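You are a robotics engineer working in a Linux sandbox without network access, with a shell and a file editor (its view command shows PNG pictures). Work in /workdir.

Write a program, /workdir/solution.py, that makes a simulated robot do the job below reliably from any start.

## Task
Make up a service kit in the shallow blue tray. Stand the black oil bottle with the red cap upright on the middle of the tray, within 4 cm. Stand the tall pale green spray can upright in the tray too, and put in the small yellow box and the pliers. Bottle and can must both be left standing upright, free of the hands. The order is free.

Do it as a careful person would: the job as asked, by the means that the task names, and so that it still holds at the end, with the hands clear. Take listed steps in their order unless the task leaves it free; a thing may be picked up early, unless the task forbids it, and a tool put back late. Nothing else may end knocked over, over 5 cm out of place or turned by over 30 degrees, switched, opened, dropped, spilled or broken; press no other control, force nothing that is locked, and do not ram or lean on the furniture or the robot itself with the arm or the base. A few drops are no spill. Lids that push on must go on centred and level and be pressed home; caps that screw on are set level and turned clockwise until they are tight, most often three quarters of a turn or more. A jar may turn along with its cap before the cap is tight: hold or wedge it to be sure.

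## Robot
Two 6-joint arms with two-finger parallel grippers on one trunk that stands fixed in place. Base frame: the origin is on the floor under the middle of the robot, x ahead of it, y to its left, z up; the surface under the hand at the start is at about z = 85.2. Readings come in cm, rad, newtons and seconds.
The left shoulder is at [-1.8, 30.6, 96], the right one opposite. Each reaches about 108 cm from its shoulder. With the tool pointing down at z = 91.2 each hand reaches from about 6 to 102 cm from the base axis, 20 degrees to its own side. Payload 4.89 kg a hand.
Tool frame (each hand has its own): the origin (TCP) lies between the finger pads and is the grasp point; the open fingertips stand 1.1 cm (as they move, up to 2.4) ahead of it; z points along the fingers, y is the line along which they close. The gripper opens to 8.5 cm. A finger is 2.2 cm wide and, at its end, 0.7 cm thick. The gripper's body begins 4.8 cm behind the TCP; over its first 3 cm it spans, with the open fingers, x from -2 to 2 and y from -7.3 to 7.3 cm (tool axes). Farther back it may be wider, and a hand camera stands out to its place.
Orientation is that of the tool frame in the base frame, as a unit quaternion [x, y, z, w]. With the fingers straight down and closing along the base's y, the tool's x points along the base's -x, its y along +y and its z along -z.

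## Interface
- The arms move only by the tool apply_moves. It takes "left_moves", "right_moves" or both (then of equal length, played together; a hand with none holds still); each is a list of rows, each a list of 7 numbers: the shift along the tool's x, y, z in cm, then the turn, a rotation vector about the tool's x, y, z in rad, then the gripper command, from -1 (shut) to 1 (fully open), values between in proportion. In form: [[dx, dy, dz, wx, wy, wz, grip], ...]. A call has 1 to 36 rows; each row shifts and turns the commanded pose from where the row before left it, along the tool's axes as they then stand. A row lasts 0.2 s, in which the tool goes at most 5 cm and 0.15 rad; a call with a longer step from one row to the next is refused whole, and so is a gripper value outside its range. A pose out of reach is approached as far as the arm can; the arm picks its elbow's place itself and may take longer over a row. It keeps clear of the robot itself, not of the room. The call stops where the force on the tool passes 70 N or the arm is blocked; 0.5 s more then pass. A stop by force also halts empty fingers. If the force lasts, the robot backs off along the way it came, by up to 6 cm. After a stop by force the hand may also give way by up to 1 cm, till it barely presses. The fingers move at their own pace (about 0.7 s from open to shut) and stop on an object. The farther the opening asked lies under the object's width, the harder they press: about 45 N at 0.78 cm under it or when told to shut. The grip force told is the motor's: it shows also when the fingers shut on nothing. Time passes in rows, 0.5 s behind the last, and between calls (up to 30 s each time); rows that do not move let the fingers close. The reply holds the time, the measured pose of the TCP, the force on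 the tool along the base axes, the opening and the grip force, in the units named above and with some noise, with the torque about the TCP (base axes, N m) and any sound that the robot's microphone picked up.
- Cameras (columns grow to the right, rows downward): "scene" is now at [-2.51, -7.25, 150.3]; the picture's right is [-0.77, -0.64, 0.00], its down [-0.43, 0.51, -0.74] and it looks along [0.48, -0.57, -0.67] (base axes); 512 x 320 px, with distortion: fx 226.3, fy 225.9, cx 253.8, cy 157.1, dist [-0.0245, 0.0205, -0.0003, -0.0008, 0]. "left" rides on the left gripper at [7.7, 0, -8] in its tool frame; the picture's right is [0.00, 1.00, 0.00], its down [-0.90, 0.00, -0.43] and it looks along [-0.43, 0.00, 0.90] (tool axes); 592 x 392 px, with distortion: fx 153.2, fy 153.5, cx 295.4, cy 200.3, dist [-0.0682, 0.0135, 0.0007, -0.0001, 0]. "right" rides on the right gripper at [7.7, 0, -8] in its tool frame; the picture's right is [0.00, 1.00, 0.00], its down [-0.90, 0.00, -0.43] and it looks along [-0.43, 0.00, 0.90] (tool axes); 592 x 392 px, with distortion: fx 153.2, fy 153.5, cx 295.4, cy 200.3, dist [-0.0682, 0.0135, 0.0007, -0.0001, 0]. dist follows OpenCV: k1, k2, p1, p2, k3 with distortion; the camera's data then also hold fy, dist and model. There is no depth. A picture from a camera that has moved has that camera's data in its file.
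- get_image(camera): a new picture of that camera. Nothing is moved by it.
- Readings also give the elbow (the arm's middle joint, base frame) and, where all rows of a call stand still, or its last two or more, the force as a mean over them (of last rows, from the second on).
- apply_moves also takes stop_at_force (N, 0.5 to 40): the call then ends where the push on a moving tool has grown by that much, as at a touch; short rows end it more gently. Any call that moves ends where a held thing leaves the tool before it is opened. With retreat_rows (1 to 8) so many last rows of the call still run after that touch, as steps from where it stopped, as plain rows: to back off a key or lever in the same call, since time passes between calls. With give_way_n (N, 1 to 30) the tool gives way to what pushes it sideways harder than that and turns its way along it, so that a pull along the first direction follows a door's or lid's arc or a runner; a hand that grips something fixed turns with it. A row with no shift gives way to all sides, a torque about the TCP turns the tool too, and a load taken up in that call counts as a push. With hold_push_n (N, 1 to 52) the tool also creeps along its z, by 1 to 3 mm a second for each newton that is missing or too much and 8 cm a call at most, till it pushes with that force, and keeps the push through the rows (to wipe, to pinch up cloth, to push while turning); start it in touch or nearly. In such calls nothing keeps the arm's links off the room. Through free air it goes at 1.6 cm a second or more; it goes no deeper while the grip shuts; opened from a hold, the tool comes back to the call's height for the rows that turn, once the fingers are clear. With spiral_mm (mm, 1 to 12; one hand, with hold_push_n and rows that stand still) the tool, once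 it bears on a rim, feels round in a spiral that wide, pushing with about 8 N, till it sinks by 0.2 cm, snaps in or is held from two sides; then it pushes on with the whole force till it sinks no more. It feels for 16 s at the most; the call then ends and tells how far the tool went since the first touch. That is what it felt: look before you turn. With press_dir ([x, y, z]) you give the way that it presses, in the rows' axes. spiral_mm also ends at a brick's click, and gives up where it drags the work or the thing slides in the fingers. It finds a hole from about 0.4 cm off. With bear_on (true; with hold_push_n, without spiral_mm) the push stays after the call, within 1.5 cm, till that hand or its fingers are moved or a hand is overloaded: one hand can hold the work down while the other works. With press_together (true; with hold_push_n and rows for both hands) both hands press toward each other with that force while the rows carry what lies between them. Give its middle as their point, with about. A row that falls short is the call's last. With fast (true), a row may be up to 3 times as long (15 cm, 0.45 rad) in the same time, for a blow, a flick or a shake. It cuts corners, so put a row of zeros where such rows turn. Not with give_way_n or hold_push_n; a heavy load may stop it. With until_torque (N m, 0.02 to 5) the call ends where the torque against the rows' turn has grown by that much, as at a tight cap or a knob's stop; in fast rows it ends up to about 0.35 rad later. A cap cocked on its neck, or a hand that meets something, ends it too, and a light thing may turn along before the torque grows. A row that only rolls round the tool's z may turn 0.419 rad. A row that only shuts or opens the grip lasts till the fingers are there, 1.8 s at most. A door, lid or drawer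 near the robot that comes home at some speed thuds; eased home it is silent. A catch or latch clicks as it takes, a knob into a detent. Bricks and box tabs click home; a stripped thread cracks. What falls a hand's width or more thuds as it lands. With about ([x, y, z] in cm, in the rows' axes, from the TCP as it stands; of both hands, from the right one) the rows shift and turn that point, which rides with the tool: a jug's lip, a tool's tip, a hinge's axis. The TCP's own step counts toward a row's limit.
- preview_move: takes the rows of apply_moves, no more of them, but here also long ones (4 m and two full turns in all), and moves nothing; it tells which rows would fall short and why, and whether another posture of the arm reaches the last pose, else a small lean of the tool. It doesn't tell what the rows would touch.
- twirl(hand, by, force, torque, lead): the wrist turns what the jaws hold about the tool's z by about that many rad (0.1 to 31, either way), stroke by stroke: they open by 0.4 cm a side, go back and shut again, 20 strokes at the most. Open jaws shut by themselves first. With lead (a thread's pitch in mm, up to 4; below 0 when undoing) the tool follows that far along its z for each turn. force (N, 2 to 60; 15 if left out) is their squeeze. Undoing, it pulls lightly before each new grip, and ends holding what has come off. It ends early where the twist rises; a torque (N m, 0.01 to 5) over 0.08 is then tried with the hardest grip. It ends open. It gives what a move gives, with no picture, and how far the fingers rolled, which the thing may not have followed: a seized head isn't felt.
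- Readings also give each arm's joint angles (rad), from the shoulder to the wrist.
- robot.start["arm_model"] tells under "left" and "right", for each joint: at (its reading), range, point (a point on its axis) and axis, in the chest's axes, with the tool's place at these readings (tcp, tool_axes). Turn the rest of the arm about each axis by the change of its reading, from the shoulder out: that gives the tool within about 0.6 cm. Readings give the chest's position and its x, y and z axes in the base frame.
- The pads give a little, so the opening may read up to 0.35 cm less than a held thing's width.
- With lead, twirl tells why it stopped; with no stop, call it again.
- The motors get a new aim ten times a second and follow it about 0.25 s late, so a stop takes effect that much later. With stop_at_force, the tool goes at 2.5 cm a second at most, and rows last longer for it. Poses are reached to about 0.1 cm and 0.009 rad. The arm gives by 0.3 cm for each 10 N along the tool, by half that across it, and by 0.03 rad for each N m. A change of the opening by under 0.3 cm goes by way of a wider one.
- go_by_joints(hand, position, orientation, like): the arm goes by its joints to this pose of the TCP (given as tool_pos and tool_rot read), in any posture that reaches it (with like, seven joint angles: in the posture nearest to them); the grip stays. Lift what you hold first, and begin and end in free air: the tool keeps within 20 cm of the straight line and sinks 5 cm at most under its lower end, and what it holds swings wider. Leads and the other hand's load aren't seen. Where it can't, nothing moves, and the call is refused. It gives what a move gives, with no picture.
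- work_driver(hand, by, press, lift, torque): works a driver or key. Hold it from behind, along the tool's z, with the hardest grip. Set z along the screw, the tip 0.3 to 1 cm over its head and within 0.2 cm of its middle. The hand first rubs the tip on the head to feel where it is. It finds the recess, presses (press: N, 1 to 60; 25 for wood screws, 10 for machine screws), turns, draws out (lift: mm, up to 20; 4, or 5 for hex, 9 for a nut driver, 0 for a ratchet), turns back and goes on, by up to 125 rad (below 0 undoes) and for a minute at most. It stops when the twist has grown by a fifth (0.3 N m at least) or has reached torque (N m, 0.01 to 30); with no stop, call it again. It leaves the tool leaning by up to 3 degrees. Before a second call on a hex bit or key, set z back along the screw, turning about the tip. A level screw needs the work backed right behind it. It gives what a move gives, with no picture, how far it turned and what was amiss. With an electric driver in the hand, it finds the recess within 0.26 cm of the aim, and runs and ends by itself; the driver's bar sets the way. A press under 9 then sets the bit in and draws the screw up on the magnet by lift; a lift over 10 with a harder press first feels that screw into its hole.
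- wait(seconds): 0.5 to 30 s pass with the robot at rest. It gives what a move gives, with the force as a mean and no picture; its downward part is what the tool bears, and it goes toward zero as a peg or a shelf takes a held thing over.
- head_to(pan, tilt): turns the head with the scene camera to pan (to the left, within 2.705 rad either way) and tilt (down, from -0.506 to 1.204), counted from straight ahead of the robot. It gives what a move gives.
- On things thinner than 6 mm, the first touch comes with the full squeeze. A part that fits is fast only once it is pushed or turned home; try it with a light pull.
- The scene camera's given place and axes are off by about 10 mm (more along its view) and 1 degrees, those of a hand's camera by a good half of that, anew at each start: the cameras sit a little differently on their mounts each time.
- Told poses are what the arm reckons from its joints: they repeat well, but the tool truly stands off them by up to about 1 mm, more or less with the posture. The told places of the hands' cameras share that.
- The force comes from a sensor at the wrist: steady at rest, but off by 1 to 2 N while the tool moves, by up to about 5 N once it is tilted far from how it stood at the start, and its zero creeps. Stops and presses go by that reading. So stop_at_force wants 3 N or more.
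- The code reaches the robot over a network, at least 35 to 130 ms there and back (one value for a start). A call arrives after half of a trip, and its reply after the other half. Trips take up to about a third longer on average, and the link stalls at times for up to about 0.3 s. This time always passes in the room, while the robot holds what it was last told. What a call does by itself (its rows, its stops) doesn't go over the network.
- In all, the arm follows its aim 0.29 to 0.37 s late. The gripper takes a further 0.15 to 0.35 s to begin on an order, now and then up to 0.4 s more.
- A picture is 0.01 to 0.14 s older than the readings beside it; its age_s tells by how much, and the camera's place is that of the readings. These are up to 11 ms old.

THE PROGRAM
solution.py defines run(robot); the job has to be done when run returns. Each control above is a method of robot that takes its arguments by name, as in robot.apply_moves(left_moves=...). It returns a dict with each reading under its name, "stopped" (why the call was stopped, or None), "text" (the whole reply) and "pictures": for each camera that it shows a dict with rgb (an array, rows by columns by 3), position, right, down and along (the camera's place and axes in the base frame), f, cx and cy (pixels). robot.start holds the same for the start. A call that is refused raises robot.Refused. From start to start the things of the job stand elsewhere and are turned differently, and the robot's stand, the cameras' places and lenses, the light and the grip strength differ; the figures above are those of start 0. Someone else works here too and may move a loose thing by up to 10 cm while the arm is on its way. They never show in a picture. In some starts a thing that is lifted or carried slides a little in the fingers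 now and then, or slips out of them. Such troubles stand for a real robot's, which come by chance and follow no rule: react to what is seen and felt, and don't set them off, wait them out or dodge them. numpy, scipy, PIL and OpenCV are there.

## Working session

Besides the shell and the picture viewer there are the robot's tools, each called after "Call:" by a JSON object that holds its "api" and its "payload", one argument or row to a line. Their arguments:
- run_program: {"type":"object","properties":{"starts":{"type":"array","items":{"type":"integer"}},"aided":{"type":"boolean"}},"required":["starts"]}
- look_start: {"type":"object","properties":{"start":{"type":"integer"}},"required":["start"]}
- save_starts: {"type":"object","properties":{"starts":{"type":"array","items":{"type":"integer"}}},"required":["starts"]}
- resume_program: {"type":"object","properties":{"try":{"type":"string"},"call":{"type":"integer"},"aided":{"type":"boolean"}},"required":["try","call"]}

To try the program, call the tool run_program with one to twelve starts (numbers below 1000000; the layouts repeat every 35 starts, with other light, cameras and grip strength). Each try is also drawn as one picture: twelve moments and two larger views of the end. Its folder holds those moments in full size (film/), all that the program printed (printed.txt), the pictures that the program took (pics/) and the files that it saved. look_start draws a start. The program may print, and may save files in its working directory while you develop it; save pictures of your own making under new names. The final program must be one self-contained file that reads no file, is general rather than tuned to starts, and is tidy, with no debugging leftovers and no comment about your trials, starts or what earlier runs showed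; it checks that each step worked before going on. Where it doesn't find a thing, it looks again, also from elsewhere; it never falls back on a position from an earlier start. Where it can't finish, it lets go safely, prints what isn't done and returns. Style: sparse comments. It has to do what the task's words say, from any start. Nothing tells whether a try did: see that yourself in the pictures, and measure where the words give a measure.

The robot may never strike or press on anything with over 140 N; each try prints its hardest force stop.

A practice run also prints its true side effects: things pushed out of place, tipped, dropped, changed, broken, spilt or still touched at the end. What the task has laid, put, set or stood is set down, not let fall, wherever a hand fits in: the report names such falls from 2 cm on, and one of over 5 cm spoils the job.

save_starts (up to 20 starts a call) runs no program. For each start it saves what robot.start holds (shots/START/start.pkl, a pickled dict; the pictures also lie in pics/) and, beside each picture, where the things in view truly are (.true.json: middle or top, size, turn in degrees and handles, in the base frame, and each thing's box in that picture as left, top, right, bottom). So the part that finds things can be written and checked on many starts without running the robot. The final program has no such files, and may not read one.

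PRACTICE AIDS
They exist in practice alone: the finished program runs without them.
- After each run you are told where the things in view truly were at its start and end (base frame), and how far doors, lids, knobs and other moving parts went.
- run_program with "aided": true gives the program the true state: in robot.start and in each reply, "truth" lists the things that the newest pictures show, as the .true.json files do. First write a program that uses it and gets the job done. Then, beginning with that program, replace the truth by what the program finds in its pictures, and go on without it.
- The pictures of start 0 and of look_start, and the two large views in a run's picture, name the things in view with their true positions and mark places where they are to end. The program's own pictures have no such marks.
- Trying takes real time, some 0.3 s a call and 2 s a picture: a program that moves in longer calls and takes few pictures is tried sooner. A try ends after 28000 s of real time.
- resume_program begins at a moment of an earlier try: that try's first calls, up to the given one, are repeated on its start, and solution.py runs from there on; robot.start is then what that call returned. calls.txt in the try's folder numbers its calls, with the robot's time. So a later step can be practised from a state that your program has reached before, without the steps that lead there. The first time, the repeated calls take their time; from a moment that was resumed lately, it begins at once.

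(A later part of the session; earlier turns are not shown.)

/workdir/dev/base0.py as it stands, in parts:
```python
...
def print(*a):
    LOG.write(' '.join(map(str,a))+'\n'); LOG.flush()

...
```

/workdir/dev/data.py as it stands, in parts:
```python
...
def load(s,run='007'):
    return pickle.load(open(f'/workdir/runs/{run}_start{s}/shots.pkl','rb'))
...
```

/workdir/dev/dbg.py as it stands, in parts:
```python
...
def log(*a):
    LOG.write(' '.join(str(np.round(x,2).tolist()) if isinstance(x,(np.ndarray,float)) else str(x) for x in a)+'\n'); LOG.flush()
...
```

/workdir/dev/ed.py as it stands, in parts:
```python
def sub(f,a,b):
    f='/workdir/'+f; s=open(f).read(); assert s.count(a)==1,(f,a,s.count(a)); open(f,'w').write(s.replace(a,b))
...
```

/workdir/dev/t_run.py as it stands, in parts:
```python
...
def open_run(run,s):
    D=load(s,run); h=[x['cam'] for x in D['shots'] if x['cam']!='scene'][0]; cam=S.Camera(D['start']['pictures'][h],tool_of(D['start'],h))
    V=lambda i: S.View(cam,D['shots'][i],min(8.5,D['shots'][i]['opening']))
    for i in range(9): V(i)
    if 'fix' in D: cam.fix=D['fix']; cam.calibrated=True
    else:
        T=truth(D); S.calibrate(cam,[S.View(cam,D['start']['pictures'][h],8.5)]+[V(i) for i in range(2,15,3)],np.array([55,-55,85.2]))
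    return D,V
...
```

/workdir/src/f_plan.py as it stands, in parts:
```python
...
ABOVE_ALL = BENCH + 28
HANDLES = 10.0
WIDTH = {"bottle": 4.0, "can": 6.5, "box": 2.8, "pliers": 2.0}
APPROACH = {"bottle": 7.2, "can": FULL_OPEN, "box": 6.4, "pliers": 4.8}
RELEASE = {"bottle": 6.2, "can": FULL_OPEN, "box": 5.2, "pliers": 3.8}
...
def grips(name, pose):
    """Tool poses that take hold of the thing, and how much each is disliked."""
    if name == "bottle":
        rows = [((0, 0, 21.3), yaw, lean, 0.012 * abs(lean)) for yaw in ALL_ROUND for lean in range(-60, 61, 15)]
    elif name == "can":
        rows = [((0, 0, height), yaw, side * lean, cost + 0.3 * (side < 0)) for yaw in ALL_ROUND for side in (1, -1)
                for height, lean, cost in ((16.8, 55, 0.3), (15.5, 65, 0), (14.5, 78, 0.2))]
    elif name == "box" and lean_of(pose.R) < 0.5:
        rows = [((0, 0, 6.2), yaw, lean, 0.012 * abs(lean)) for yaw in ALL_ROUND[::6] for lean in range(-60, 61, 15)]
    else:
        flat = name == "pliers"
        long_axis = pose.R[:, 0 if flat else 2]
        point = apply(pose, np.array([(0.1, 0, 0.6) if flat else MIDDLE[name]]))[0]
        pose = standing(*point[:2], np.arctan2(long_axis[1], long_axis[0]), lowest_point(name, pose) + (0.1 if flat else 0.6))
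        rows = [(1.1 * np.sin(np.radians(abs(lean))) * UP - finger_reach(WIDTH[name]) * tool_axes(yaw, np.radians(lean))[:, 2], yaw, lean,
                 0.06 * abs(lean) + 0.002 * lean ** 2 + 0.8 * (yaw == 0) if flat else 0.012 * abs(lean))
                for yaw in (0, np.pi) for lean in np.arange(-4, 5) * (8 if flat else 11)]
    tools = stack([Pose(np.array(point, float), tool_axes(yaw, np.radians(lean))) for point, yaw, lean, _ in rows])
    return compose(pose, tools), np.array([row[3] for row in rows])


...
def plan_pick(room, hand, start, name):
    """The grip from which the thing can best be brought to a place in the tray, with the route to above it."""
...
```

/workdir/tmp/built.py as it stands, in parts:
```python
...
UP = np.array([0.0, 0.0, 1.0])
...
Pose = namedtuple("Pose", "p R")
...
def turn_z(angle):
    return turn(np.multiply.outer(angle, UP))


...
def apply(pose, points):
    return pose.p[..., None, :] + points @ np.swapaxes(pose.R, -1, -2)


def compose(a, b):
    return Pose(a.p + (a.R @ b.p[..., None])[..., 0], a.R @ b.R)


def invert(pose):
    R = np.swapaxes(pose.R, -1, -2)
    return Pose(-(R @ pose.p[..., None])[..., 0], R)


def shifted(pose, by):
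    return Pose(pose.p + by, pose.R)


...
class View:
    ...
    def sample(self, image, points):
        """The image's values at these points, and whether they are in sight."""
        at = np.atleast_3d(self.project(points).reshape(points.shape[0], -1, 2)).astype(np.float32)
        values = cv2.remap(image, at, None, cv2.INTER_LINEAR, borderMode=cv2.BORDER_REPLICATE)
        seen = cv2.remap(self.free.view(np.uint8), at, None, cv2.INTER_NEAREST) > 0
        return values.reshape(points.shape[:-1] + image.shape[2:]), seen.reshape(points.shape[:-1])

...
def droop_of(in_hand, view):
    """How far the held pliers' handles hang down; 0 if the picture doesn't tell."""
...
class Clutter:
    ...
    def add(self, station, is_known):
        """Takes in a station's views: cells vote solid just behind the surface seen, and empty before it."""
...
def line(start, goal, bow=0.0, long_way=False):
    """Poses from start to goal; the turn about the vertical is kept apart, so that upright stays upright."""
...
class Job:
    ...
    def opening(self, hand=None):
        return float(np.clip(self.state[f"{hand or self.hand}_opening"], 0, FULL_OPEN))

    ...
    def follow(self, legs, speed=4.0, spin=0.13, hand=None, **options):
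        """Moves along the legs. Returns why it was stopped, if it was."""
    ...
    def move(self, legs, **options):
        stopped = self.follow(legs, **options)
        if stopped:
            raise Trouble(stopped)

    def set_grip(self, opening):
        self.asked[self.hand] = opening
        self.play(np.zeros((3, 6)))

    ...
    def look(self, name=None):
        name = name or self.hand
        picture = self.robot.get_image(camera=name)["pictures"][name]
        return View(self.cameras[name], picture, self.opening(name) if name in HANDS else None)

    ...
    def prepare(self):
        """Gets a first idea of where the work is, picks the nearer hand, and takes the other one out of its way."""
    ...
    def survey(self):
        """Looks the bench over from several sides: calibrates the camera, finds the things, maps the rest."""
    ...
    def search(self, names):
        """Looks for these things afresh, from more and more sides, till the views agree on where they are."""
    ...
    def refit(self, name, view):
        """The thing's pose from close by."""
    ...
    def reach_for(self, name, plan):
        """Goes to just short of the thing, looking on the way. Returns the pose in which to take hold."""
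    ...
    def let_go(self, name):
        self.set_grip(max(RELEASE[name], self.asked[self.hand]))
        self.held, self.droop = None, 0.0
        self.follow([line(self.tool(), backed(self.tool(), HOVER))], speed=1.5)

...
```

```bash
cd /workdir && cat dev/dbg.py dev/mk.py dev/lg.sh dev/ed.py dev/t_run.py dev/t_show.py dev/t_plan.py dev/t_why.py; ls runs | tail -30
```

```text
# ---- development wrapper
import pickle, time, traceback
LOG=open('log.txt','w')
def log(*a):
    LOG.write(' '.join(str(np.round(x,2).tolist()) if isinstance(x,(np.ndarray,float)) else str(x) for x in a)+'\n'); LOG.flush()
class Spy:
    def __init__(s,robot): s.r=robot; s.start=robot.start; s.Refused=robot.Refused; s.shots=[]; s.state=dict(robot.start); s.n=0; s.last={}
    def __getattr__(s,k):
        f=getattr(s.r,k)
        def call(**kw):
            r=f(**kw); s.n+=1
            if k=='get_image':
                c=kw['camera']; d=dict(r['pictures'][c]); d['cam']=c; d['truth']=r.get('truth'); d['opening']=s.state.get(c+'_opening'); d['time']=s.state['time_s']; d['things']={n:tuple(p) for n,p in JOB.room.things.items()}; d['held']=JOB.held and (JOB.held[0],tuple(JOB.held[1])); d['call']=s.n; s.shots.append(d)
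                d['tool']=(s.state.get(c+'_tool_pos'),s.state.get(c+'_tool_rot')); ch=[]
                for t in r.get('truth') or []:
                    nm=t['name']; v=np.array(t.get('centre') or t.get('top') or [0,0,0]); o=s.last.get(nm)
                    if o is None or np.abs(o-v).max()>.15: ch.append('%s %s %s'%(nm.split()[-1],v.tolist(),t.get('yaw','')))
                    s.last[nm]=v
                if JOB.held:
                    T=JOB.tool(); key=dict(box=('box',),can=('can','button'),bottle=('bottle','lid'),pliers=('pliers',))[JOB.held[0]]; ch=[x for x in ch if x.split()[0] not in key+('handle',)]
                    for t in r.get('truth') or []:
                        if t['name'].split()[-1] in key:
                            v=(np.array(t['centre'])-T.p); o=s.inhand.setdefault(t['name'],T.R.T@v); dv=v-T.R@o
                            if np.abs(dv).max()>.25: ch.append('SLID %s %s'%(t['name'].split()[-1],np.round(dv,1).tolist()))
                else: s.inhand={}
                log('#%d pic %d %s'%(s.n,len(s.shots)-1,c),'; '.join(ch))
            elif k!='preview_move':
                s.state.update(r); h='left' if 'left_moves' in kw else 'right' if 'right_moves' in kw else getattr(s,'h','right'); s.h=h
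                log('#%d t=%.1f'%(s.n,r['time_s']),k[:5],h[0],len(kw.get(h+'_moves',[])),{a:b for a,b in kw.items() if 'moves' not in a} or '','p',np.array(r[h+'_tool_pos']),'o',r[h+'_opening'],'F',np.array(r.get(h+'_mean force',r[h+'_ft_force'])),'q1',r[h+'_joint angles'][0],r['stopped'] or '',[l for l in r['text'].split('\n') if any(w in l for w in('sound','hardest','heard'))] or '')
            return r
        return call
_run=globals().get('run')
def run(robot):
    spy=Spy(robot)
    try: BODY(spy)
    except Exception: log(traceback.format_exc()); print(traceback.format_exc()[-600:])
    finally:
        c=JOB.room.clutter
        pickle.dump(dict(shots=spy.shots,start=dict(robot.start),fix=JOB.cameras[JOB.hand].fix,hand=JOB.hand,clutter=c and dict(origin=c.origin,heights=c.heights,bench=c.bench,field=np.float16(c.field))),open('shots.pkl','wb'))
_init=Job.__init__
def _i(self,robot):
    global JOB; JOB=self; _init(self,robot)
Job.__init__=_i
import sys,glob
src=''.join(open(f).read() for f in sorted(glob.glob('/workdir/src/[a-z]_*.py')))
if len(sys.argv)>1 and sys.argv[1]=='final': out=src
else:
    out=src+open('/workdir/dev/dbg.py').read()+(open('/workdir/dev/'+sys.argv[1]).read() if len(sys.argv)>1 else 'BODY=_run\n')
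open('/workdir/solution.py','w').write(out); compile(out,'s','exec'); print(out.count('\n'),'lines')
#!/bin/bash
# usage: lg.sh RUN START [from-call] [to-call]: everything;   with B=1 only the notes
awk -v f=${3:-34} -v t=${4:-9999} '/^#/{n=substr($1,2)+0} n>=f && n<=t' /workdir/runs/$1_start$2/log.txt | grep -v '^#[0-9]* pic [0-9]* [a-z]* $' | grep -v '^things' | sed "s/apply //; s/{'stop_at_force': \([0-9.]*\)}/s\1/; s/, /,/g; s/np.float64//g; s/stopped in row \([0-9]*\) ([a-z]* hand): the force on the tool changed.*tool got/TOUCH\1/" | ( [ -n "$B" ] && grep -v '^#[0-9]* t=' || cat ) | awk '!seen[$0]++' | cut -c1-200
def sub(f,a,b):
    f='/workdir/'+f; s=open(f).read(); assert s.count(a)==1,(f,a,s.count(a)); open(f,'w').write(s.replace(a,b))
def cut(f,a,b,new):
    f='/workdir/'+f; s=open(f).read(); assert s.count(a)==1,(f,a,s.count(a)); i=s.index(a); j=s.index(b,i+1) if b else len(s); open(f,'w').write(s[:i]+new+s[j:])
from t_find import *
def open_run(run,s):
    D=load(s,run); h=[x['cam'] for x in D['shots'] if x['cam']!='scene'][0]; cam=S.Camera(D['start']['pictures'][h],tool_of(D['start'],h))
    V=lambda i: S.View(cam,D['shots'][i],min(8.5,D['shots'][i]['opening']))
    for i in range(9): V(i)
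    if 'fix' in D: cam.fix=D['fix']; cam.calibrated=True
    else:
        T=truth(D); S.calibrate(cam,[S.View(cam,D['start']['pictures'][h],8.5)]+[V(i) for i in range(2,15,3)],np.array([55,-55,85.2]))
    return D,V
def truth_at(D,i):
    T={t['name']:t for t in D['start']['truth']}
    for s in D['shots'][:i+1]:
        for t in s['truth'] or []: T[t['name']]=t
    return T
COL=dict(blue=(255,0,0),red=(0,0,255),yellow=(0,255,255),green=(0,255,0),purple=(255,0,255))
def overlay(v,P={},masks=True):
    im=(255*(v.rgb[...,::-1]/255.)**.8).astype(np.uint8).copy()
    if masks:
        for c,m in v.masks.items(): im[m&v.free]=(im[m&v.free]*.5+np.array(COL[c])*.5)
        im[~v.free]//=2
    for n,p in P.items():
        for c,pts in S.PARTS.get(n,[]):
            cv2.drawContours(im,cv2.findContours(v.silhouette(S.apply(p,pts)).view(np.uint8),0,1)[0],-1,(255,255,255),1)
        if n=='pliers':
            for u in v.project(S.apply(p,np.c_[np.concatenate(S.SLEEVES+[S.HEAD]),np.full(28,.7)])): cv2.circle(im,tuple(np.int32(u).tolist()),1,(0,0,255),-1)
    return im

import fake,copy
def restore(run,s,i,truth_things=False):
    D,V=open_run(run,s); r=fake.Fake(s%35); r.start=D['start']; r.st=dict(D['start']); j=S.Job(r); h=D['hand']; sh=D['shots'][i]
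    j.take_stock=lambda v:None; j.room.things={n:S.Pose(*p) for n,p in D['shots'][15]['things'].items()}; j.prepare()
    j.room.things={n:S.Pose(*p) for n,p in sh['things'].items()}; j.cameras[h]=V(0).camera
    c=S.Clutter.__new__(S.Clutter); c.__dict__.update(D['clutter']); c.field=np.float32(c.field); j.room.clutter=c; j.refence()
    for d in (r.st,j.state): d[h+'_tool_pos'],d[h+'_tool_rot']=sh['tool']; d[h+'_opening']=sh['opening']
    j.held=sh['held'] and (sh['held'][0],S.Pose(*sh['held'][1])); return j,D,V
def why(room,grip,tools,target=None):
    if tools.p.ndim==1: tools=S.stack([tools])
    g,pts,q=room.gaps(grip,tools,target,len(tools.p)>3); i,b=np.unravel_index(g.argmin(),g.shape); p=pts[i,b]
    d={n:S.distance_to(n,P,p) for n,P in room.things.items() if not(grip.held and n==grip.held[0])}; d['clutter']=room.clutter.distance(p[None])[0]; d['bench']=p[2]-S.BENCH; d['fence']=room.within(p)
    return 'gap %.1f step %d/%d ball %d at %s %s q %s'%(g.min(),i,len(g),b,np.round(p),[(k,round(float(v),1)) for k,v in sorted(d.items(),key=lambda x:x[1])[:2]],np.round(q[i],1))
S.log=lambda *a:None
from t_run import *
run,s=sys.argv[1],int(sys.argv[2]); ids=list(map(int,sys.argv[3:]))
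D,V=open_run(run,s); ims=[]; print('fix',np.round(D['fix'],3))
for i in ids:
    v=V(abs(i)); sh=D['shots'][abs(i)]; P={n:S.Pose(*p) for n,p in sh['things'].items()}
    im=overlay(v,P,masks=i<0); cv2.putText(im,str(i),(5,20),0,.7,(0,255,255),2); ims.append(im)
while len(ims)%2: ims.append(ims[0]*0)
cv2.imwrite('/workdir/v/m.png',np.vstack([np.hstack(ims[k:k+2]) for k in range(0,len(ims),2)]))
from t_find import *
import fake,copy
CL=pickle.load(open('/workdir/tmp/clutter.pkl','rb'))
def setup(s):
    r=fake.Fake(s); T=fake.truth(s); P=true_poses(T)
    if s==15: P['pliers']=pliers_pose(dict(centre=[90,38,0],yaw=-90))
    if s in (15,24): c=CL[s]
    else:
        c=copy.copy(CL[34]); sh=np.array([0,T['sliding vice jaw']['centre'][1]+24.3,0]); c.origin=c.origin+sh; c.bench=c.bench+sh[:2]
    j=S.Job(r); j.take_stock=lambda v:None; j.room.things=P; j.prepare(); j.room.clutter=c
    j.room.fence(np.concatenate([j.known_free,[(*p.p[:2],15) for p in P.values()],np.c_[c.bench,np.full(len(c.bench),5)]]))
    return j
def desc(t): return 'lean %3.0f dir %4.0f'%(np.degrees(np.arctan2(t.R[2,0],-t.R[2,2])),np.degrees(np.arctan2(-t.R[0,1],t.R[1,1]))+180 )
def sim(j,verbose=True):
    room=j.room; start=j.tool(); out=[]; todo=list(S.ORDER); worst=9
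    while todo:
        t=time.time(); plans=[]
        for n in todo:
            p=S.plan_pick(room,j.hand,start,n)
            if p: plans.append((p.gap,n,p))
            if p and p.gap>.2: break
        if not plans: out.append('NO PLAN %s'%todo); worst=-9; break
        _,n,p=max(plans); todo.remove(n); g=S.Grip(j.hand,S.WIDTH[n],(n,S.compose(S.invert(p.tool),room.things[n])))
        c=S.plan_carry(room,g,S.shifted(p.tool,S.UP)); room.things[n]=S.compose(c.tool,g.held[1]); start=S.backed(c.tool,S.HOVER)
        loc=room.things['tray'].R.T@(S.apply(room.things[n],np.array([S.MIDDLE[n]]))[0]-room.things['tray'].p); worst=min(worst,p.gap)
        out.append('%s g%.1f l%.0f h%.0f (%.0f,%.0f) %.0fs'%(n[:3],p.gap,np.degrees(np.arctan2(p.tool.R[2,0],-p.tool.R[2,2])),c.legs[1].p[0,2]-c.tool.p[2],loc[0],loc[1],time.time()-t))
    return worst,' | '.join(out)
if __name__=='__main__':
    for s in map(int,sys.argv[1:]): print(s,sim(setup(s))[1],flush=True)
from t_plan import *
def why(room,grip,tools,target=None):
    if tools.p.ndim==1: tools=S.stack([tools])
    g,pts,q=room.gaps(grip,tools,target,len(tools.p)>3); i,b=np.unravel_index(g.argmin(),g.shape); p=pts[i,b]
    d={n:S.distance_to(n,P,p) for n,P in room.things.items() if not(grip.held and n==grip.held[0])}; d['clutter']=room.clutter.distance(p[None])[0]; d['bench']=p[2]-S.BENCH; d['fence']=room.within(p)
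    return 'gap %.1f step %d/%d ball %d at %s %s'%(g.min(),i,len(g),b,np.round(p),[(k,round(float(v),1)) for k,v in sorted(d.items(),key=lambda x:x[1])[:2]])
def explain(j,n,start):
    room=j.room; p=S.plan_pick(room,j.hand,start,n)
    if not p: print(n,'none'); return start
    e=S.Grip(j.hand,S.APPROACH[n]); g=S.Grip(j.hand,S.WIDTH[n],(n,S.compose(S.invert(p.tool),room.things[n])))
    c=S.plan_carry(room,g,S.shifted(p.tool,S.UP))
    print(n,'gap %.1f'%p.gap,'z',np.round(p.tool.R[:,2],1),'-> z',np.round(c.tool.R[:,2],1),np.round(c.tool.p),'h %.0f'%(c.legs[1].p[0,2]-c.tool.p[2]))
    print('   grasp',why(room,e,S.stack([S.backed(p.tool,b) for b in(0,3.5,7)]),n)); print('   carry',why(room,g,S.join(c.legs))); print('   place',why(room,g._replace(opening=S.RELEASE[n]),c.tool))
    room.things[n]=S.compose(c.tool,g.held[1]); return S.backed(c.tool,7)
if __name__=='__main__':
  for a in sys.argv[1:]:
    s,o=a.split(':'); j=setup(int(s)); st=j.tool(); print('==',s)
    for k in o: st=explain(j,dict(x='box',p='pliers',c='can',b='bottle')[k],st)
008_start21
008_start24
008_start28
008_start32
008_start34
008_start9
009_start1
009_start9
010_start1
010_start9
011_start9
012_start9
013_start1
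013_start3
013_start5
013_start9
014_start1
014_start3
014_start5
014_start9
015_start14
015_start15
015_start3
015_start5
016_start15
016_start18
016_start28
016_start32
016_start5
016_start7
```

```bash
cd /workdir && B=1 dev/lg.sh 016 5 | grep -v '^slide\|^droop' | head -120; cat dev/fake.py | head -60
```

```text
options [('pliers',(1.1),[0.1,-0.1,-1.0])]
#36 pic 15 right cover [98.7,-72.6,89.0] 128.0; flap [89.8,-29.9,90.9] 90.0
refit pliers 1.92 [0.05,-0.19,0.0] 0.0
#43 pic 18 right sheet [115.3,-63.6,85.4] 90.0
refit pliers 1.93 [-0.08,0.16,0.0] 0.01
refit pliers 1.89 [-0.08,0.17,0.0] 0.01
grip pliers 1.87 22.8
carry 1.11 [31.79,-55.76,88.21] 18.0
#50 pic 21 right SLID pliers [1.4,-1.8,-3.0]
#51 pic 22 right SLID pliers [1.4,-1.8,-3.0]
carry 1.4 [31.79,-55.76,88.21] 18.03
#52 pic 23 right SLID pliers [1.4,-1.8,-3.0]
#54 pic 24 right SLID pliers [0.2,-2.3,-3.0]
#56 pic 25 right SLID pliers [-1.3,-1.8,-3.0]
#58 pic 26 right SLID pliers [-2.2,-0.7,-3.4]
#60 pic 27 right SLID pliers [-2.3,-0.8,-3.8]
down [6.69,1.92,10.54]
#63 pic 28 right SLID pliers [-2.3,-0.8,-3.9]
carry 1.46 [32.57,-75.3,88.21] 13.0
#65 pic 29 right SLID pliers [-2.3,-0.8,-3.8]
#67 pic 30 right SLID pliers [-2.4,-0.2,-3.8]
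#69 pic 31 right SLID pliers [-2.4,0.4,-3.8]
#71 pic 32 right SLID pliers [-2.3,0.4,-3.8]
down [6.75,-1.6,10.54]
#74 pic 33 right SLID pliers [-2.3,0.4,-3.8]
carry 1.25 [31.79,-55.76,88.21] 13.0
#76 pic 34 right SLID pliers [-2.4,0.4,-3.7]
#78 pic 35 right SLID pliers [-2.4,-0.2,-3.7]
#80 pic 36 right SLID pliers [-2.3,-0.8,-3.8]
#82 pic 37 right SLID pliers [-2.2,-0.8,-3.7]
down [5.97,1.75,10.47]
#85 pic 38 right SLID pliers [-2.2,-0.9,-3.8]
carry 1.86 [32.57,-75.3,88.21] 13.0
#87 pic 39 right SLID pliers [-2.2,-0.9,-3.7]
#89 pic 40 right SLID pliers [-2.4,-0.3,-4.1]
#91 pic 41 right SLID pliers [-2.5,0.4,-4.1]
#93 pic 42 right SLID pliers [-2.4,0.5,-4.1]
down [6.81,-1.64,10.82]
#96 pic 43 right SLID pliers [-2.4,0.3,-4.1]
#98 pic 44 right SLID pliers [-2.4,0.3,-4.0]
#100 pic 45 right SLID pliers [-2.4,-0.2,-4.1]
#102 pic 46 right SLID pliers [-2.3,-0.9,-4.1]
#104 pic 47 right SLID pliers [-2.3,-0.9,-4.1]
down [6.66,1.95,10.76]
#107 pic 48 right SLID pliers [-2.3,-0.9,-4.1]
carry 1.47 [32.57,-75.3,88.21] 13.0
#109 pic 49 right SLID pliers [-2.3,-0.9,-4.0]
#111 pic 50 right SLID pliers [-2.5,-0.2,-4.0]
#113 pic 51 right SLID pliers [-2.4,0.4,-4.0]
#115 pic 52 right SLID pliers [-2.4,0.4,-4.0]
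down [6.7,-1.63,10.78]
#118 pic 53 right SLID pliers [-2.4,0.4,-4.1]
carry 1.03 [73.69,-58.27,87.83] 16.0
#120 pic 54 right SLID pliers [-2.4,0.4,-4.0]
#122 pic 55 right SLID pliers [-2.0,-1.6,-4.0]
#124 pic 56 right SLID pliers [-0.3,-2.5,-4.1]
#126 pic 57 right rag [59.1,-50.6,89.5] 131.0; SLID pliers [1.6,-2.0,-4.1]
#128 pic 58 right SLID pliers [1.6,-2.0,-4.0]
down [-4.19,5.52,10.68]
#131 pic 59 right SLID pliers [1.6,-1.8,-4.0]
carry -14.24 [73.69,-58.27,87.83] 13.0
#133 pic 60 right SLID pliers [1.5,-1.8,-4.0]
#135 pic 61 right SLID pliers [1.5,-1.8,-4.0]
#137 pic 62 right SLID pliers [1.5,-1.9,-4.0]
down [-4.16,5.52,10.67]
#140 pic 63 right SLID pliers [1.5,-1.8,-3.9]
carry -13.95 [73.69,-58.27,87.83] 13.0
#142 pic 64 right SLID pliers [1.5,-1.9,-4.0]
#144 pic 65 right SLID pliers [1.6,-1.8,-4.0]
#146 pic 66 right SLID pliers [1.5,-1.9,-4.0]
down [-4.25,5.41,10.62]
TROUBLE no way to set the pliers down in the tray
#153 pic 67 right pliers [71.4,-57.1,85.7] 170.0; handle [69.6,-58.5,85.7] 
options [('pliers',(1.2),[0.1,-0.1,-1.0])]
refit pliers 1.87 [0.02,-0.38,0.0] -0.02
refit pliers 1.88 [0.04,0.1,0.0] 0.0
refit pliers 1.86 [0.03,0.1,0.0] 0.01
grip pliers 1.87 22.9
carry 1.18 [31.75,-55.81,88.29] 17.0
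TROUBLE the pliers slipped out
#174 pic 75 right pliers [71.8,-58.4,85.7] 169.0
#176 pic 76 right handle [69.9,-59.8,85.7] 
options [('pliers',(1.3),[0.1,-0.2,-1.0])]
refit pliers 1.94 [-0.1,-0.14,0.0] -0.04
refit pliers 1.93 [-0.01,-0.09,0.0] 0.0
refit pliers 1.88 [-0.02,-0.11,0.0] -0.0
carry 1.27 [32.08,-55.66,88.33] 17.0
#192 pic 83 right SLID pliers [0.9,-2.3,-3.0]
#193 pic 84 right SLID pliers [0.9,-2.3,-3.0]
carry 1.25 [32.08,-55.66,88.33] 17.05
#194 pic 85 right SLID pliers [0.9,-2.3,-3.0]
#196 pic 86 right SLID pliers [-0.9,-2.3,-3.0]
#198 pic 87 right SLID pliers [-2.2,-0.7,-2.9]
#200 pic 88 right SLID pliers [-2.3,-0.8,-2.9]
down [5.98,1.78,9.42]
#203 pic 89 right SLID pliers [-2.2,-0.7,-2.9]
carry 1.42 [32.87,-75.35,88.33] 13.0
#205 pic 90 right SLID pliers [-2.1,-0.8,-2.9]
#207 pic 91 right SLID pliers [-2.3,-0.1,-2.9]
#209 pic 92 right SLID pliers [-2.2,0.4,-2.9]
#211 pic 93 right SLID pliers [-2.2,0.4,-2.9]
down [0.03,-0.03,-0.0]
#216 pic 94 right pliers [35.3,-77.3,86.1] 41.0; handle [35.3,-75.0,86.1] 
options [('box',(1.2),[0.0,0.7,-0.7])]
refit box 0.94 [-0.06,0.04,0.0] 0.0
refit box 0.97 [0.0,0.05,0.0] -0.01
refit box 0.95 [0.05,0.11,0.0] 0.02
grip box 2.61 22.4
carry 1.5 [30.25,-79.59,91.78] 5.64
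down [-0.05,-0.03,-0.01]
#245 pic 107 right box [30.2,-79.5,89.8] -28.0
options [('can',(1.9),[-0.7,-0.4,-0.6])]
refit can 0.92 [-0.2,-0.17,0.0] 0.0
refit can 0.92 [-0.01,-0.07,0.0] 0.0
refit can 0.87 [-0.01,-0.08,0.0] 0.0
grip can 6.4 22.1
carry 1.84 [29.59,-54.12,102.38] 5.54
down [-0.03,-0.01,-0.0]
#272 pic 119 right can [29.8,-54.2,96.1] -149.0; button [29.8,-54.2,108.0] 
options [('bottle',(1.9),[0.0,0.0,-1.0])]
import pickle,json,numpy as np
from scipy.spatial.transform import Rotation
def truth(s):
    th={}
    for c in ['scene','left','right']:
        for t in json.load(open(f'/workdir/shots/{s}/pics/000_{c}.true.json'))['things']: th[t['name']]=t
    return th
class Fake:
    def __init__(s,n):
        s.start=pickle.load(open(f'/workdir/shots/{n}/start.pkl','rb')); s.start['truth']=list(truth(n).values()); s.st=dict(s.start)
    def apply_moves(s,**k):
        for h in('left','right'):
            for r in k.get(h+'_moves',[]):
                assert np.linalg.norm(r[:3])<=5 and np.linalg.norm(r[3:6])<=.15,r
                R=Rotation.from_quat(s.st[h+'_tool_rot']); s.st[h+'_tool_pos']=list(s.st[h+'_tool_pos']+R.apply(r[:3])); s.st[h+'_tool_rot']=list((R*Rotation.from_rotvec(r[3:6])).as_quat()); s.st['time_s']+=.2
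        return dict(s.st,stopped=None)
    def get_image(s,camera): return s.start
```

```bash
cd /workdir && cat > dev/t_top.py <<'E'
from t_run import *
# top view of the pliers in their own frame
ims=[]
for a in sys.argv[1:]:
    run,s,i=a.split(':'); D,V=open_run(run,int(s)); i=int(i); v=V(i); P=S.Pose(*D['shots'][i]['things']['pliers'])
    k=40; X,Y=np.meshgrid(np.arange(-12,6,1/k),np.arange(-5,5,1/k)); pts=S.apply(P,np.c_[X.ravel(),-Y.ravel(),np.full(X.size,.8)]).reshape(X.shape+(3,))
    im=v.sample(v.rgb,pts)[0][...,::-1].copy(); im=(255*(im/255.)**.7).astype(np.uint8)
    for x in range(-12,6): cv2.line(im,((x+12)*k,0),((x+12)*k,12 if x else 400),(0,0,255),1)
    for y in range(-5,5): cv2.line(im,(0,(y+5)*k),(12 if y else 720,(y+5)*k),(0,0,255),1)
    ims.append(im)
while len(ims)%2: ims.append(ims[0]*0)
cv2.imwrite('/workdir/v/m.png',np.vstack([np.hstack(ims[k:k+2]) for k in range(0,len(ims),2)]))
E
cd dev && python t_top.py 016:5:18 016:5:19 016:5:17 016:5:94; grep -n "pliers\|handle" -A0 ../shots/5/pics/000_right.true.json | head; python - <<'E'
import json
for c in ['scene','right']:
  for t in json.load(open(f'/workdir/shots/5/pics/000_{c}.true.json'))['things']:
    if 'plier' in t['name'] or 'handle' in t['name']: print(t)
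E
```

```text
1:{"time_s": 0.0, "things": [{"name": "motor oil bottle", "centre": [40.9, -28.2, 96.3], "size": [11.7, 5.8, 22.3], "yaw": -76.0, "tilt": 0, "foot_top_z": [85.2, 107.5], "box": [372, 157, 495, 226]}, {"name": "blue tray", "top": [34.9, -66.2, 85.6], "size": [38.0, 23.0], "yaw": -89.0}, {"name": "parts cleaner can", "centre": [62.0, -73.3, 95.7], "size": [6.5, 6.5, 21.0], "yaw": -138.0, "tilt": 0, "foot_top_z": [85.2, 106.1], "box": [182, 231, 232, 286]}, {"name": "yellow spark plug box", "centre": [32.5, -36.7, 89.4], "size": [2.6, 3.0, 8.5], "yaw": 178.0, "tilt": 0, "foot_top_z": [85.2, 93.7], "box": [360, 127, 399, 146]}, {"name": "blue parts tray", "centre": [34.9, -66.2, 87.1], "size": [40.0, 25.0, 3.8], "yaw": -89.0, "tilt": 0, "foot_top_z": [85.2, 89.0], "box": [107, 66, 334, 206]}, {"name": "blue pliers", "centre": [73.0, -55.0, 85.7], "size": [6.5, 13.9, 1.1], "yaw": -180.0, "tilt": 0, "foot_top_z": [85.2, 86.3], "box": [267, 261, 310, 276]}, {"name": "lid", "centre": [40.9, -28.2, 106.7], "size": [4.0, 4.0, 2.2], "yaw": -76.0, "tilt": 0, "foot_top_z": [105.6, 107.8], "box": [472, 203, 532, 241]}, {"name": "oily rag", "centre": [59.1, -51.2, 89.5], "size": [11.3, 10.6, 8.6], "yaw": 130.0, "tilt": 0, "foot_top_z": [85.2, 93.8], "box": [274, 216, 323, 260]}, {"name": "spray button", "centre": [62.0, -73.3, 107.6], "moves": "slides", "axis": [0.0, 0.0, -1.0], "now": -0.0, "shut_open": [0.0, 0.3], "box": [176, 320, 187, 336]}, {"name": "sliding vice jaw", "centre": [63.0, -24.3, 96.0], "moves": "slides", "axis": [0.0, 1.0, 0.0], "now": 0.8, "shut_open": [0.0, 8.0], "box": [387, 235, 470, 311]}, {"name": "vice handle", "centre": [61.6, -15.0, 86.3], "handles": [[59.0, -14.9, 76.8]], "moves": "turns", "axis": [0.0, 1.0, 0.0], "pivot": [63.0, -14.9, 91.2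], "now": 576.0, "shut_open": [0.0, 5760.0], "box": [404, 217, 421, 238]}, {"name": "pliers handle", "centre": [71.4, -56.7, 85.7], "moves": "turns", "axis": [0.0, 0.0, 1.0], "pivot": [73.8, -58.3, 85.2], "now": -0.0, "shut_open": [0.0, 32.0], "box": [268, 255, 295, 277]}]}
{'name': 'blue pliers', 'centre': [73.0, -55.0, 85.7], 'size': [6.5, 13.9, 1.1], 'yaw': -180.0, 'tilt': 0, 'foot_top_z': [85.2, 86.3], 'box': [221, 137, 233, 150]}
{'name': 'vice handle', 'centre': [61.6, -15.0, 86.3], 'handles': [[59.0, -14.9, 76.8]], 'moves': 'turns', 'axis': [0.0, 1.0, 0.0], 'pivot': [63.0, -14.9, 91.2], 'now': 576.0, 'shut_open': [0.0, 5760.0], 'box': [155, 179, 180, 223]}
{'name': 'pliers handle', 'centre': [71.4, -56.7, 85.7], 'moves': 'turns', 'axis': [0.0, 0.0, 1.0], 'pivot': [73.8, -58.3, 85.2], 'now': -0.0, 'shut_open': [0.0, 32.0]}
{'name': 'blue pliers', 'centre': [73.0, -55.0, 85.7], 'size': [6.5, 13.9, 1.1], 'yaw': -180.0, 'tilt': 0, 'foot_top_z': [85.2, 86.3], 'box': [267, 261, 310, 276]}
{'name': 'vice handle', 'centre': [61.6, -15.0, 86.3], 'handles': [[59.0, -14.9, 76.8]], 'moves': 'turns', 'axis': [0.0, 1.0, 0.0], 'pivot': [63.0, -14.9, 91.2], 'now': 576.0, 'shut_open': [0.0, 5760.0], 'box': [404, 217, 421, 238]}
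{'name': 'pliers handle', 'centre': [71.4, -56.7, 85.7], 'moves': 'turns', 'axis': [0.0, 0.0, 1.0], 'pivot': [73.8, -58.3, 85.2], 'now': -0.0, 'shut_open': [0.0, 32.0], 'box': [268, 255, 295, 277]}
```

View /workdir/v/m.png

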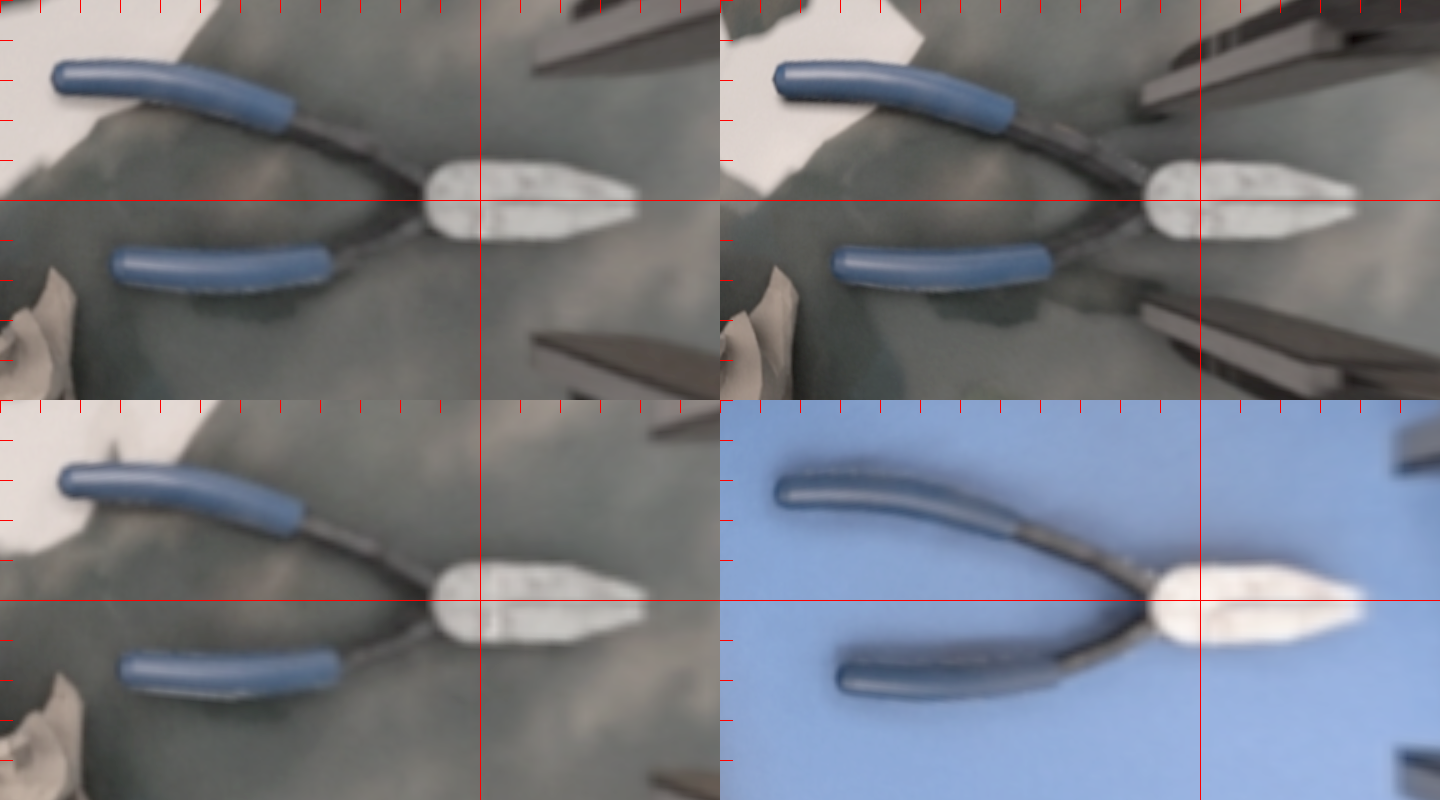

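```bash
cd /workdir && cp -r src tmp/src_016 && python - <<'E'
import sys; sys.path.insert(0,'dev')
from ed import *
sub('src/f_plan.py','(0.1, 0, 0.6) if flat','(PINCH, 0, 0.6) if flat')
sub('src/f_plan.py','HANDLES = 10.0\n','HANDLES = 10.0\nPINCH = 0.1\n')
E
cat > dev/x_pinch.py <<'E'

def BODY(robot):
    global PINCH
    job=Job(robot); job.prepare(); job.survey(); h=job.hand
    WIDTH_=dict(WIDTH)
    for x in (-1.3,-1.9,-0.8,-2.5,-1.6):
        PINCH=x; APPROACH['pliers']=5.4; RELEASE['pliers']=4.6
        try:
            if job.doubted: job.search(job.doubted)
            plan=plan_pick(job.room,h,job.tool(),'pliers')
            tool=job.reach_for('pliers',plan)
            job.move([line(job.tool(),tool)],speed=1.0,stop_at_force=6)
            r=robot.wait(seconds=1.0); F0,M0=np.array(r[h+'_ft_force']),np.array(r[h+'_moment'])
            job.room.things['pliers']=job.refit('pliers',job.look())
            job.set_grip(0.0); P=job.room.things['pliers']
            job.held='pliers',compose(invert(job.tool()),P); job.look(); t0=job.tool()
            log('PINCH',x,'at',(job.tool().p-P.p)@P.R,'opening',job.opening(),job.state[h+'_grip_force'])
            job.follow([line(t0,shifted(t0,UP))],speed=.5); job.look()
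            job.follow([line(job.tool(),shifted(t0,14*UP))],speed=2.5); job.look()
            r=robot.wait(seconds=2.0); F,M=np.array(r[h+'_ft_force'])-F0,np.array(r[h+'_moment'])-M0
            log('LOAD',F,(M@P.R)*100,'opening',job.opening())
            for k in range(2):
                t1=Pose(t0.p+[-6,0,18],turn_z(.5)@t0.R); job.follow([line(job.tool(),t1),line(t1,shifted(t0,14*UP))],speed=2.5,spin=.1); job.look()
            robot.wait(seconds=8.0); v=job.look(); job.droop=droop_of(job.held[1],v); log('END',job.droop,job.opening())
            job.follow([line(job.tool(),shifted(t0,0.1*UP))],speed=.8,stop_at_force=8)
            job.let_go('pliers'); job.look(); job.doubted.add('pliers')
        except Trouble as t: log('TROUBLE',t)
E
python dev/mk.py x_pinch.py
```

```text
1632 lines
```

Call:
{"api": "run_program", "payload": {
  "starts": [5,7],
  "aided": true
}}

```text
start 5: the program ran to its end; ended at 365 s after 184 calls; force stops 0; side effects: none; picture: runs/017_start5/film.png
truly, at the start (base frame, cm): motor oil bottle middle [40.9, -28.2, 96.3], turned -76.0 degrees; blue tray top [34.9, -66.2, 85.6], turned -89.0 degrees; parts cleaner can middle [62.0, -73.3, 95.7], turned -138.0 degrees; yellow spark plug box middle [32.5, -36.7, 89.4], turned 178.0 degrees; blue parts tray middle [34.9, -66.2, 87.1], turned -89.0 degrees; blue pliers middle [73.0, -55.0, 85.7], turned -180.0 degrees; lid middle [40.9, -28.2, 106.7], turned -76.0 degrees; oily rag middle [59.1, -51.2, 89.5], turned 130.0 degrees; spray button middle [62.0, -73.3, 107.6], slid to -0.0 (shut 0.0, open 0.3); sliding vice jaw middle [63.0, -24.3, 96.0], slid to 0.8 (shut 0.0, open 8.0); vice handle middle [61.6, -15.0, 86.3], turned to 576.0 degrees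 (shut 0.0, open 5760.0); pliers handle middle [71.4, -56.7, 85.7], turned to -0.0 degrees (shut 0.0, open 32.0)
truly, at the end (base frame, cm): motor oil bottle middle [40.9, -28.2, 96.3], turned -76.0 degrees; blue tray top [34.9, -66.2, 85.6], turned -89.0 degrees; parts cleaner can middle [62.0, -73.3, 95.7], turned -138.0 degrees; yellow spark plug box middle [32.5, -36.7, 89.4], turned 178.0 degrees; blue parts tray middle [34.9, -66.2, 87.1], turned -89.0 degrees; blue pliers middle [72.8, -70.7, 85.7], turned 129.0 degrees; spray button middle [62.0, -73.3, 107.6], slid to -0.0 (shut 0.0, open 0.3); pliers handle middle [70.4, -70.6, 85.7], turned to -0.0 degrees (shut 0.0, open 32.0); oily rag middle [57.5, -51.0, 89.5], turned 135.0 degrees; flywheel cover middle [98.7, -72.6, 89.0], turned 128.0 degrees; sliding vice jaw middle [63.0, -24.3, 96.0], slid to 0.8 (shut 0.0, open 8.0); torn carton flap middle [89.8, -29.9, 90.9], turned 90.0 degrees
truly, parts that move: spray button slides from 0 (shut) to 3 (open) mm: -0 at the start, -0 to -0 on the way, -0 at the end; sliding vice jaw slides from 0 (shut) to 80 (open) mm: 8 at the start, 8 to 8 on the way, 8 at the end; vice handle turns from 0 (shut) to 5760 (open) degrees: 576 at the start, 576 to 576 on the way, 576 at the end; pliers handle turns from 0 (shut) to 32 (open) degrees: -0 at the start, -0 to 0.3 on the way, -0 at the end

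start 7: the program ran to its end; ended at 451 s after 188 calls; force stops 0; side effects: none; picture: runs/017_start7/film.png
truly, at the start (base frame, cm): motor oil bottle middle [50.0, -26.0, 96.3], turned 90.0 degrees; blue tray top [34.0, -48.3, 85.6], turned 92.0 degrees; parts cleaner can middle [69.0, -68.5, 95.7], turned 77.0 degrees; yellow spark plug box middle [29.6, -18.4, 89.4], turned -70.0 degrees; blue parts tray middle [34.0, -48.3, 87.1], turned 92.0 degrees; blue pliers middle [71.8, -59.0, 85.7], turned -86.0 degrees; lid middle [50.0, -26.0, 106.7], turned 90.0 degrees; sliding vice jaw middle [63.0, -19.3, 96.0], slid to 0.8 (shut 0.0, open 8.0); oily rag middle [59.1, -46.2, 89.5], turned 130.0 degrees; vice handle middle [61.6, -10.0, 86.3], turned to 576.0 degrees (shut 0.0, open 5760.0); spray button middle [69.0, -68.5, 107.6], slid to -0.0 (shut 0.0, open 0.3)
truly, at the end (base frame, cm): motor oil bottle middle [50.0, -26.0, 96.3], turned 90.0 degrees; blue tray top [34.0, -48.3, 85.6], turned 92.0 degrees; parts cleaner can middle [68.9, -69.4, 95.7], turned 79.0 degrees; yellow spark plug box middle [29.6, -18.4, 89.4], turned -70.0 degrees; blue parts tray middle [34.0, -48.3, 87.1], turned 92.0 degrees; blue pliers middle [69.1, -60.8, 85.7], turned -92.0 degrees; pliers handle middle [70.8, -62.4, 85.7], turned to -0.0 degrees (shut 0.0, open 32.0); oily rag middle [59.1, -46.2, 89.5], turned 130.0 degrees; flywheel cover middle [98.7, -67.6, 89.0], turned 128.0 degrees; sliding vice jaw middle [63.0, -19.3, 96.0], slid to 0.8 (shut 0.0, open 8.0); torn carton flap middle [89.8, -24.9, 90.9], turned 90.0 degrees; lid middle [50.0, -26.0, 106.7], turned 90.0 degrees
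truly, parts that move: sliding vice jaw slides from 0 (shut) to 80 (open) mm: 8 at the start, 8 to 8 on the way, 8 at the end; vice handle turns from 0 (shut) to 5760 (open) degrees: 576 at the start, 576 to 576 on the way, 576 at the end; spray button slides from 0 (shut) to 3 (open) mm: -0 at the start, -0 to -0 on the way, -0 at the end; pliers handle turns from 0 (shut) to 32 (open) degrees: -0 at the start, -0 to -0 on the way, -0 at the end
```

```bash
cd /workdir && for s in 5 7; do echo == $s; B=1 dev/lg.sh 017 $s | grep -v '^slide\|^droop\|^refit'; done
```

```text
== 5
#35 pic 15 right cover [98.7,-72.6,89.0] 128.0; flap [89.8,-29.9,90.9] 90.0
PINCH -1.3 at [-1.84,-0.03,2.59] opening 1.87 22.3
LOAD [-0.9,-0.9,-2.2] [18.52,-5.46,1.0] opening 1.87
END 0.0 1.87
#60 pic 25 right pliers [72.0,-53.8,85.7] -179.0; handle [70.4,-55.6,85.7] 
#76 pic 32 right rag [58.0,-51.0,89.5] 134.0
PINCH -1.9 at [-2.04,0.03,2.56] opening 1.87 23.1
#80 pic 34 right SLID pliers [0.2,-0.6,-13.5]
LOAD [0.2,0.6,-0.5] [-5.67,-5.73,-2.0] opening 0.0
#83 pic 35 right SLID pliers [0.3,-0.6,-14.1]
#85 pic 36 right SLID pliers [0.1,-0.7,-14.0]
#87 pic 37 right SLID pliers [0.1,-0.7,-14.0]
END 0.0 0.0
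#107 pic 45 right rag [57.5,-51.0,89.5] 135.0
PINCH -0.8 at [-0.75,-0.03,2.56] opening 1.87 23.3
LOAD [0.3,-0.3,-2.6] [-1.19,-1.61,-2.0] opening 1.87
#114 pic 48 right SLID pliers [1.6,-2.2,-3.6]
#116 pic 49 right SLID pliers [1.6,-2.3,-3.6]
#118 pic 50 right SLID pliers [1.6,-2.3,-3.6]
END 1.26 1.87
#122 pic 51 right pliers [72.6,-61.9,85.7] 158.0; handle [70.5,-62.9,85.7] 
PINCH -2.5 at [-2.99,-0.04,2.65] opening 4.49 22.2
#140 pic 59 right SLID pliers [1.6,0.5,-1.0]
#142 pic 60 right SLID pliers [1.5,0.6,-1.3]
LOAD [0.0,-0.7,-0.4] [4.41,9.19,1.0] opening 0.0
#145 pic 61 right SLID pliers [1.5,0.4,-14.2]
#147 pic 62 right SLID pliers [1.5,0.5,-14.0]
#149 pic 63 right SLID pliers [1.5,0.5,-14.0]
#167 pic 70 right sheet [115.3,-63.6,85.4] 90.0
PINCH -1.6 at [-2.12,-0.04,2.76] opening 1.87 22.5
#173 pic 73 right SLID pliers [0.8,-2.9,-3.3]
LOAD [0.6,0.1,-1.8] [-7.64,5.63,-5.0] opening 1.87
#176 pic 74 right SLID pliers [0.8,-3.0,-3.3]
#178 pic 75 right SLID pliers [0.8,-2.9,-3.3]
#180 pic 76 right SLID pliers [0.7,-2.9,-3.3]
END 1.19 1.87
#184 pic 77 right pliers [72.8,-70.7,85.7] 129.0; handle [70.4,-70.6,85.7] 
== 7
#35 pic 15 right cover [98.7,-67.6,89.0] 128.0
#37 pic 16 right flap [89.8,-24.9,90.9] 90.0
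watch tray 0.48 0.57 [31.3,-45.66,85.2]
#39 pic 17 right sheet [115.3,-58.6,85.4] 90.0
PINCH -1.3 at [-1.49,-0.1,2.52] opening 3.23 19.6
#49 pic 21 right can [68.9,-69.0,95.7] 76.0; SLID pliers [-1.0,-0.7,-0.8]
LOAD [-0.4,0.0,-2.9] [-6.49,-10.29,-2.0] opening 1.91
#52 pic 22 right SLID pliers [-1.0,-0.7,-0.7]
#54 pic 23 right SLID pliers [-0.9,-0.7,-0.8]
#56 pic 24 right SLID pliers [-1.0,-0.7,-0.8]
END 0.0 1.88
#60 pic 25 right can [68.9,-69.3,95.7] 78.0; pliers [70.5,-59.7,85.7] -88.0; handle [72.3,-61.2,85.7] 
#62 pic 26 right button [68.9,-69.3,107.6] 
watch tray 0.48 0.48 [31.09,-45.81,85.2]
PINCH -1.9 at [-1.21,-0.02,3.43] opening 0.0 15.3
#80 pic 34 right SLID pliers [0.0,0.0,-14.0]
LOAD [-0.4,0.4,-0.2] [-7.8,-0.36,-2.0] opening 0.0
#83 pic 35 right SLID pliers [-0.0,0.0,-14.0]
#85 pic 36 right SLID pliers [0.0,-0.0,-14.0]
#87 pic 37 right SLID pliers [0.0,-0.0,-14.0]
END 0.0 0.0
watch box 0.49 0.64 [31.33,-20.52,86.65]
PINCH -0.8 at [-1.3,-0.05,2.48] opening 1.91 19.5
#110 pic 46 right SLID pliers [-0.1,0.1,-1.0]
#112 pic 47 right SLID pliers [-0.1,0.1,-0.9]
LOAD [-0.4,-0.1,-0.8] [-2.74,-6.75,0.0] opening 0.0
#115 pic 48 right SLID pliers [-0.0,0.0,-14.0]
#117 pic 49 right SLID pliers [-0.1,0.0,-13.9]
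#119 pic 50 right SLID pliers [-0.1,0.0,-13.9]
watch tray 0.48 0.53 [31.15,-45.44,85.2]
PINCH -2.5 at [-2.07,-0.11,3.48] opening 0.0 14.6
#142 pic 59 right SLID pliers [-0.0,0.1,-0.6]
#144 pic 60 right SLID pliers [-0.0,0.0,-14.1]
LOAD [-0.1,1.1,-0.2] [-13.62,10.17,1.0] opening 0.0
#147 pic 61 right SLID pliers [0.1,-0.0,-14.0]
#149 pic 62 right SLID pliers [-0.0,0.0,-14.0]
#151 pic 63 right SLID pliers [-0.0,0.0,-14.0]
watch tray 0.46 0.45 [31.21,-45.45,85.2]
watch box 0.48 0.57 [29.36,-19.3,86.65]
PINCH -1.6 at [-1.09,0.17,3.44] opening 0.0 9.9
#175 pic 72 right SLID pliers [0.1,0.1,-0.3]
#177 pic 73 right SLID pliers [0.0,0.0,-14.0]
LOAD [-0.4,-0.8,-0.7] [6.78,-11.58,-3.0] opening 0.0
#180 pic 74 right SLID pliers [-0.1,-0.0,-13.9]
#182 pic 75 right SLID pliers [0.0,0.0,-14.0]
#184 pic 76 right SLID pliers [0.0,0.0,-14.0]
```

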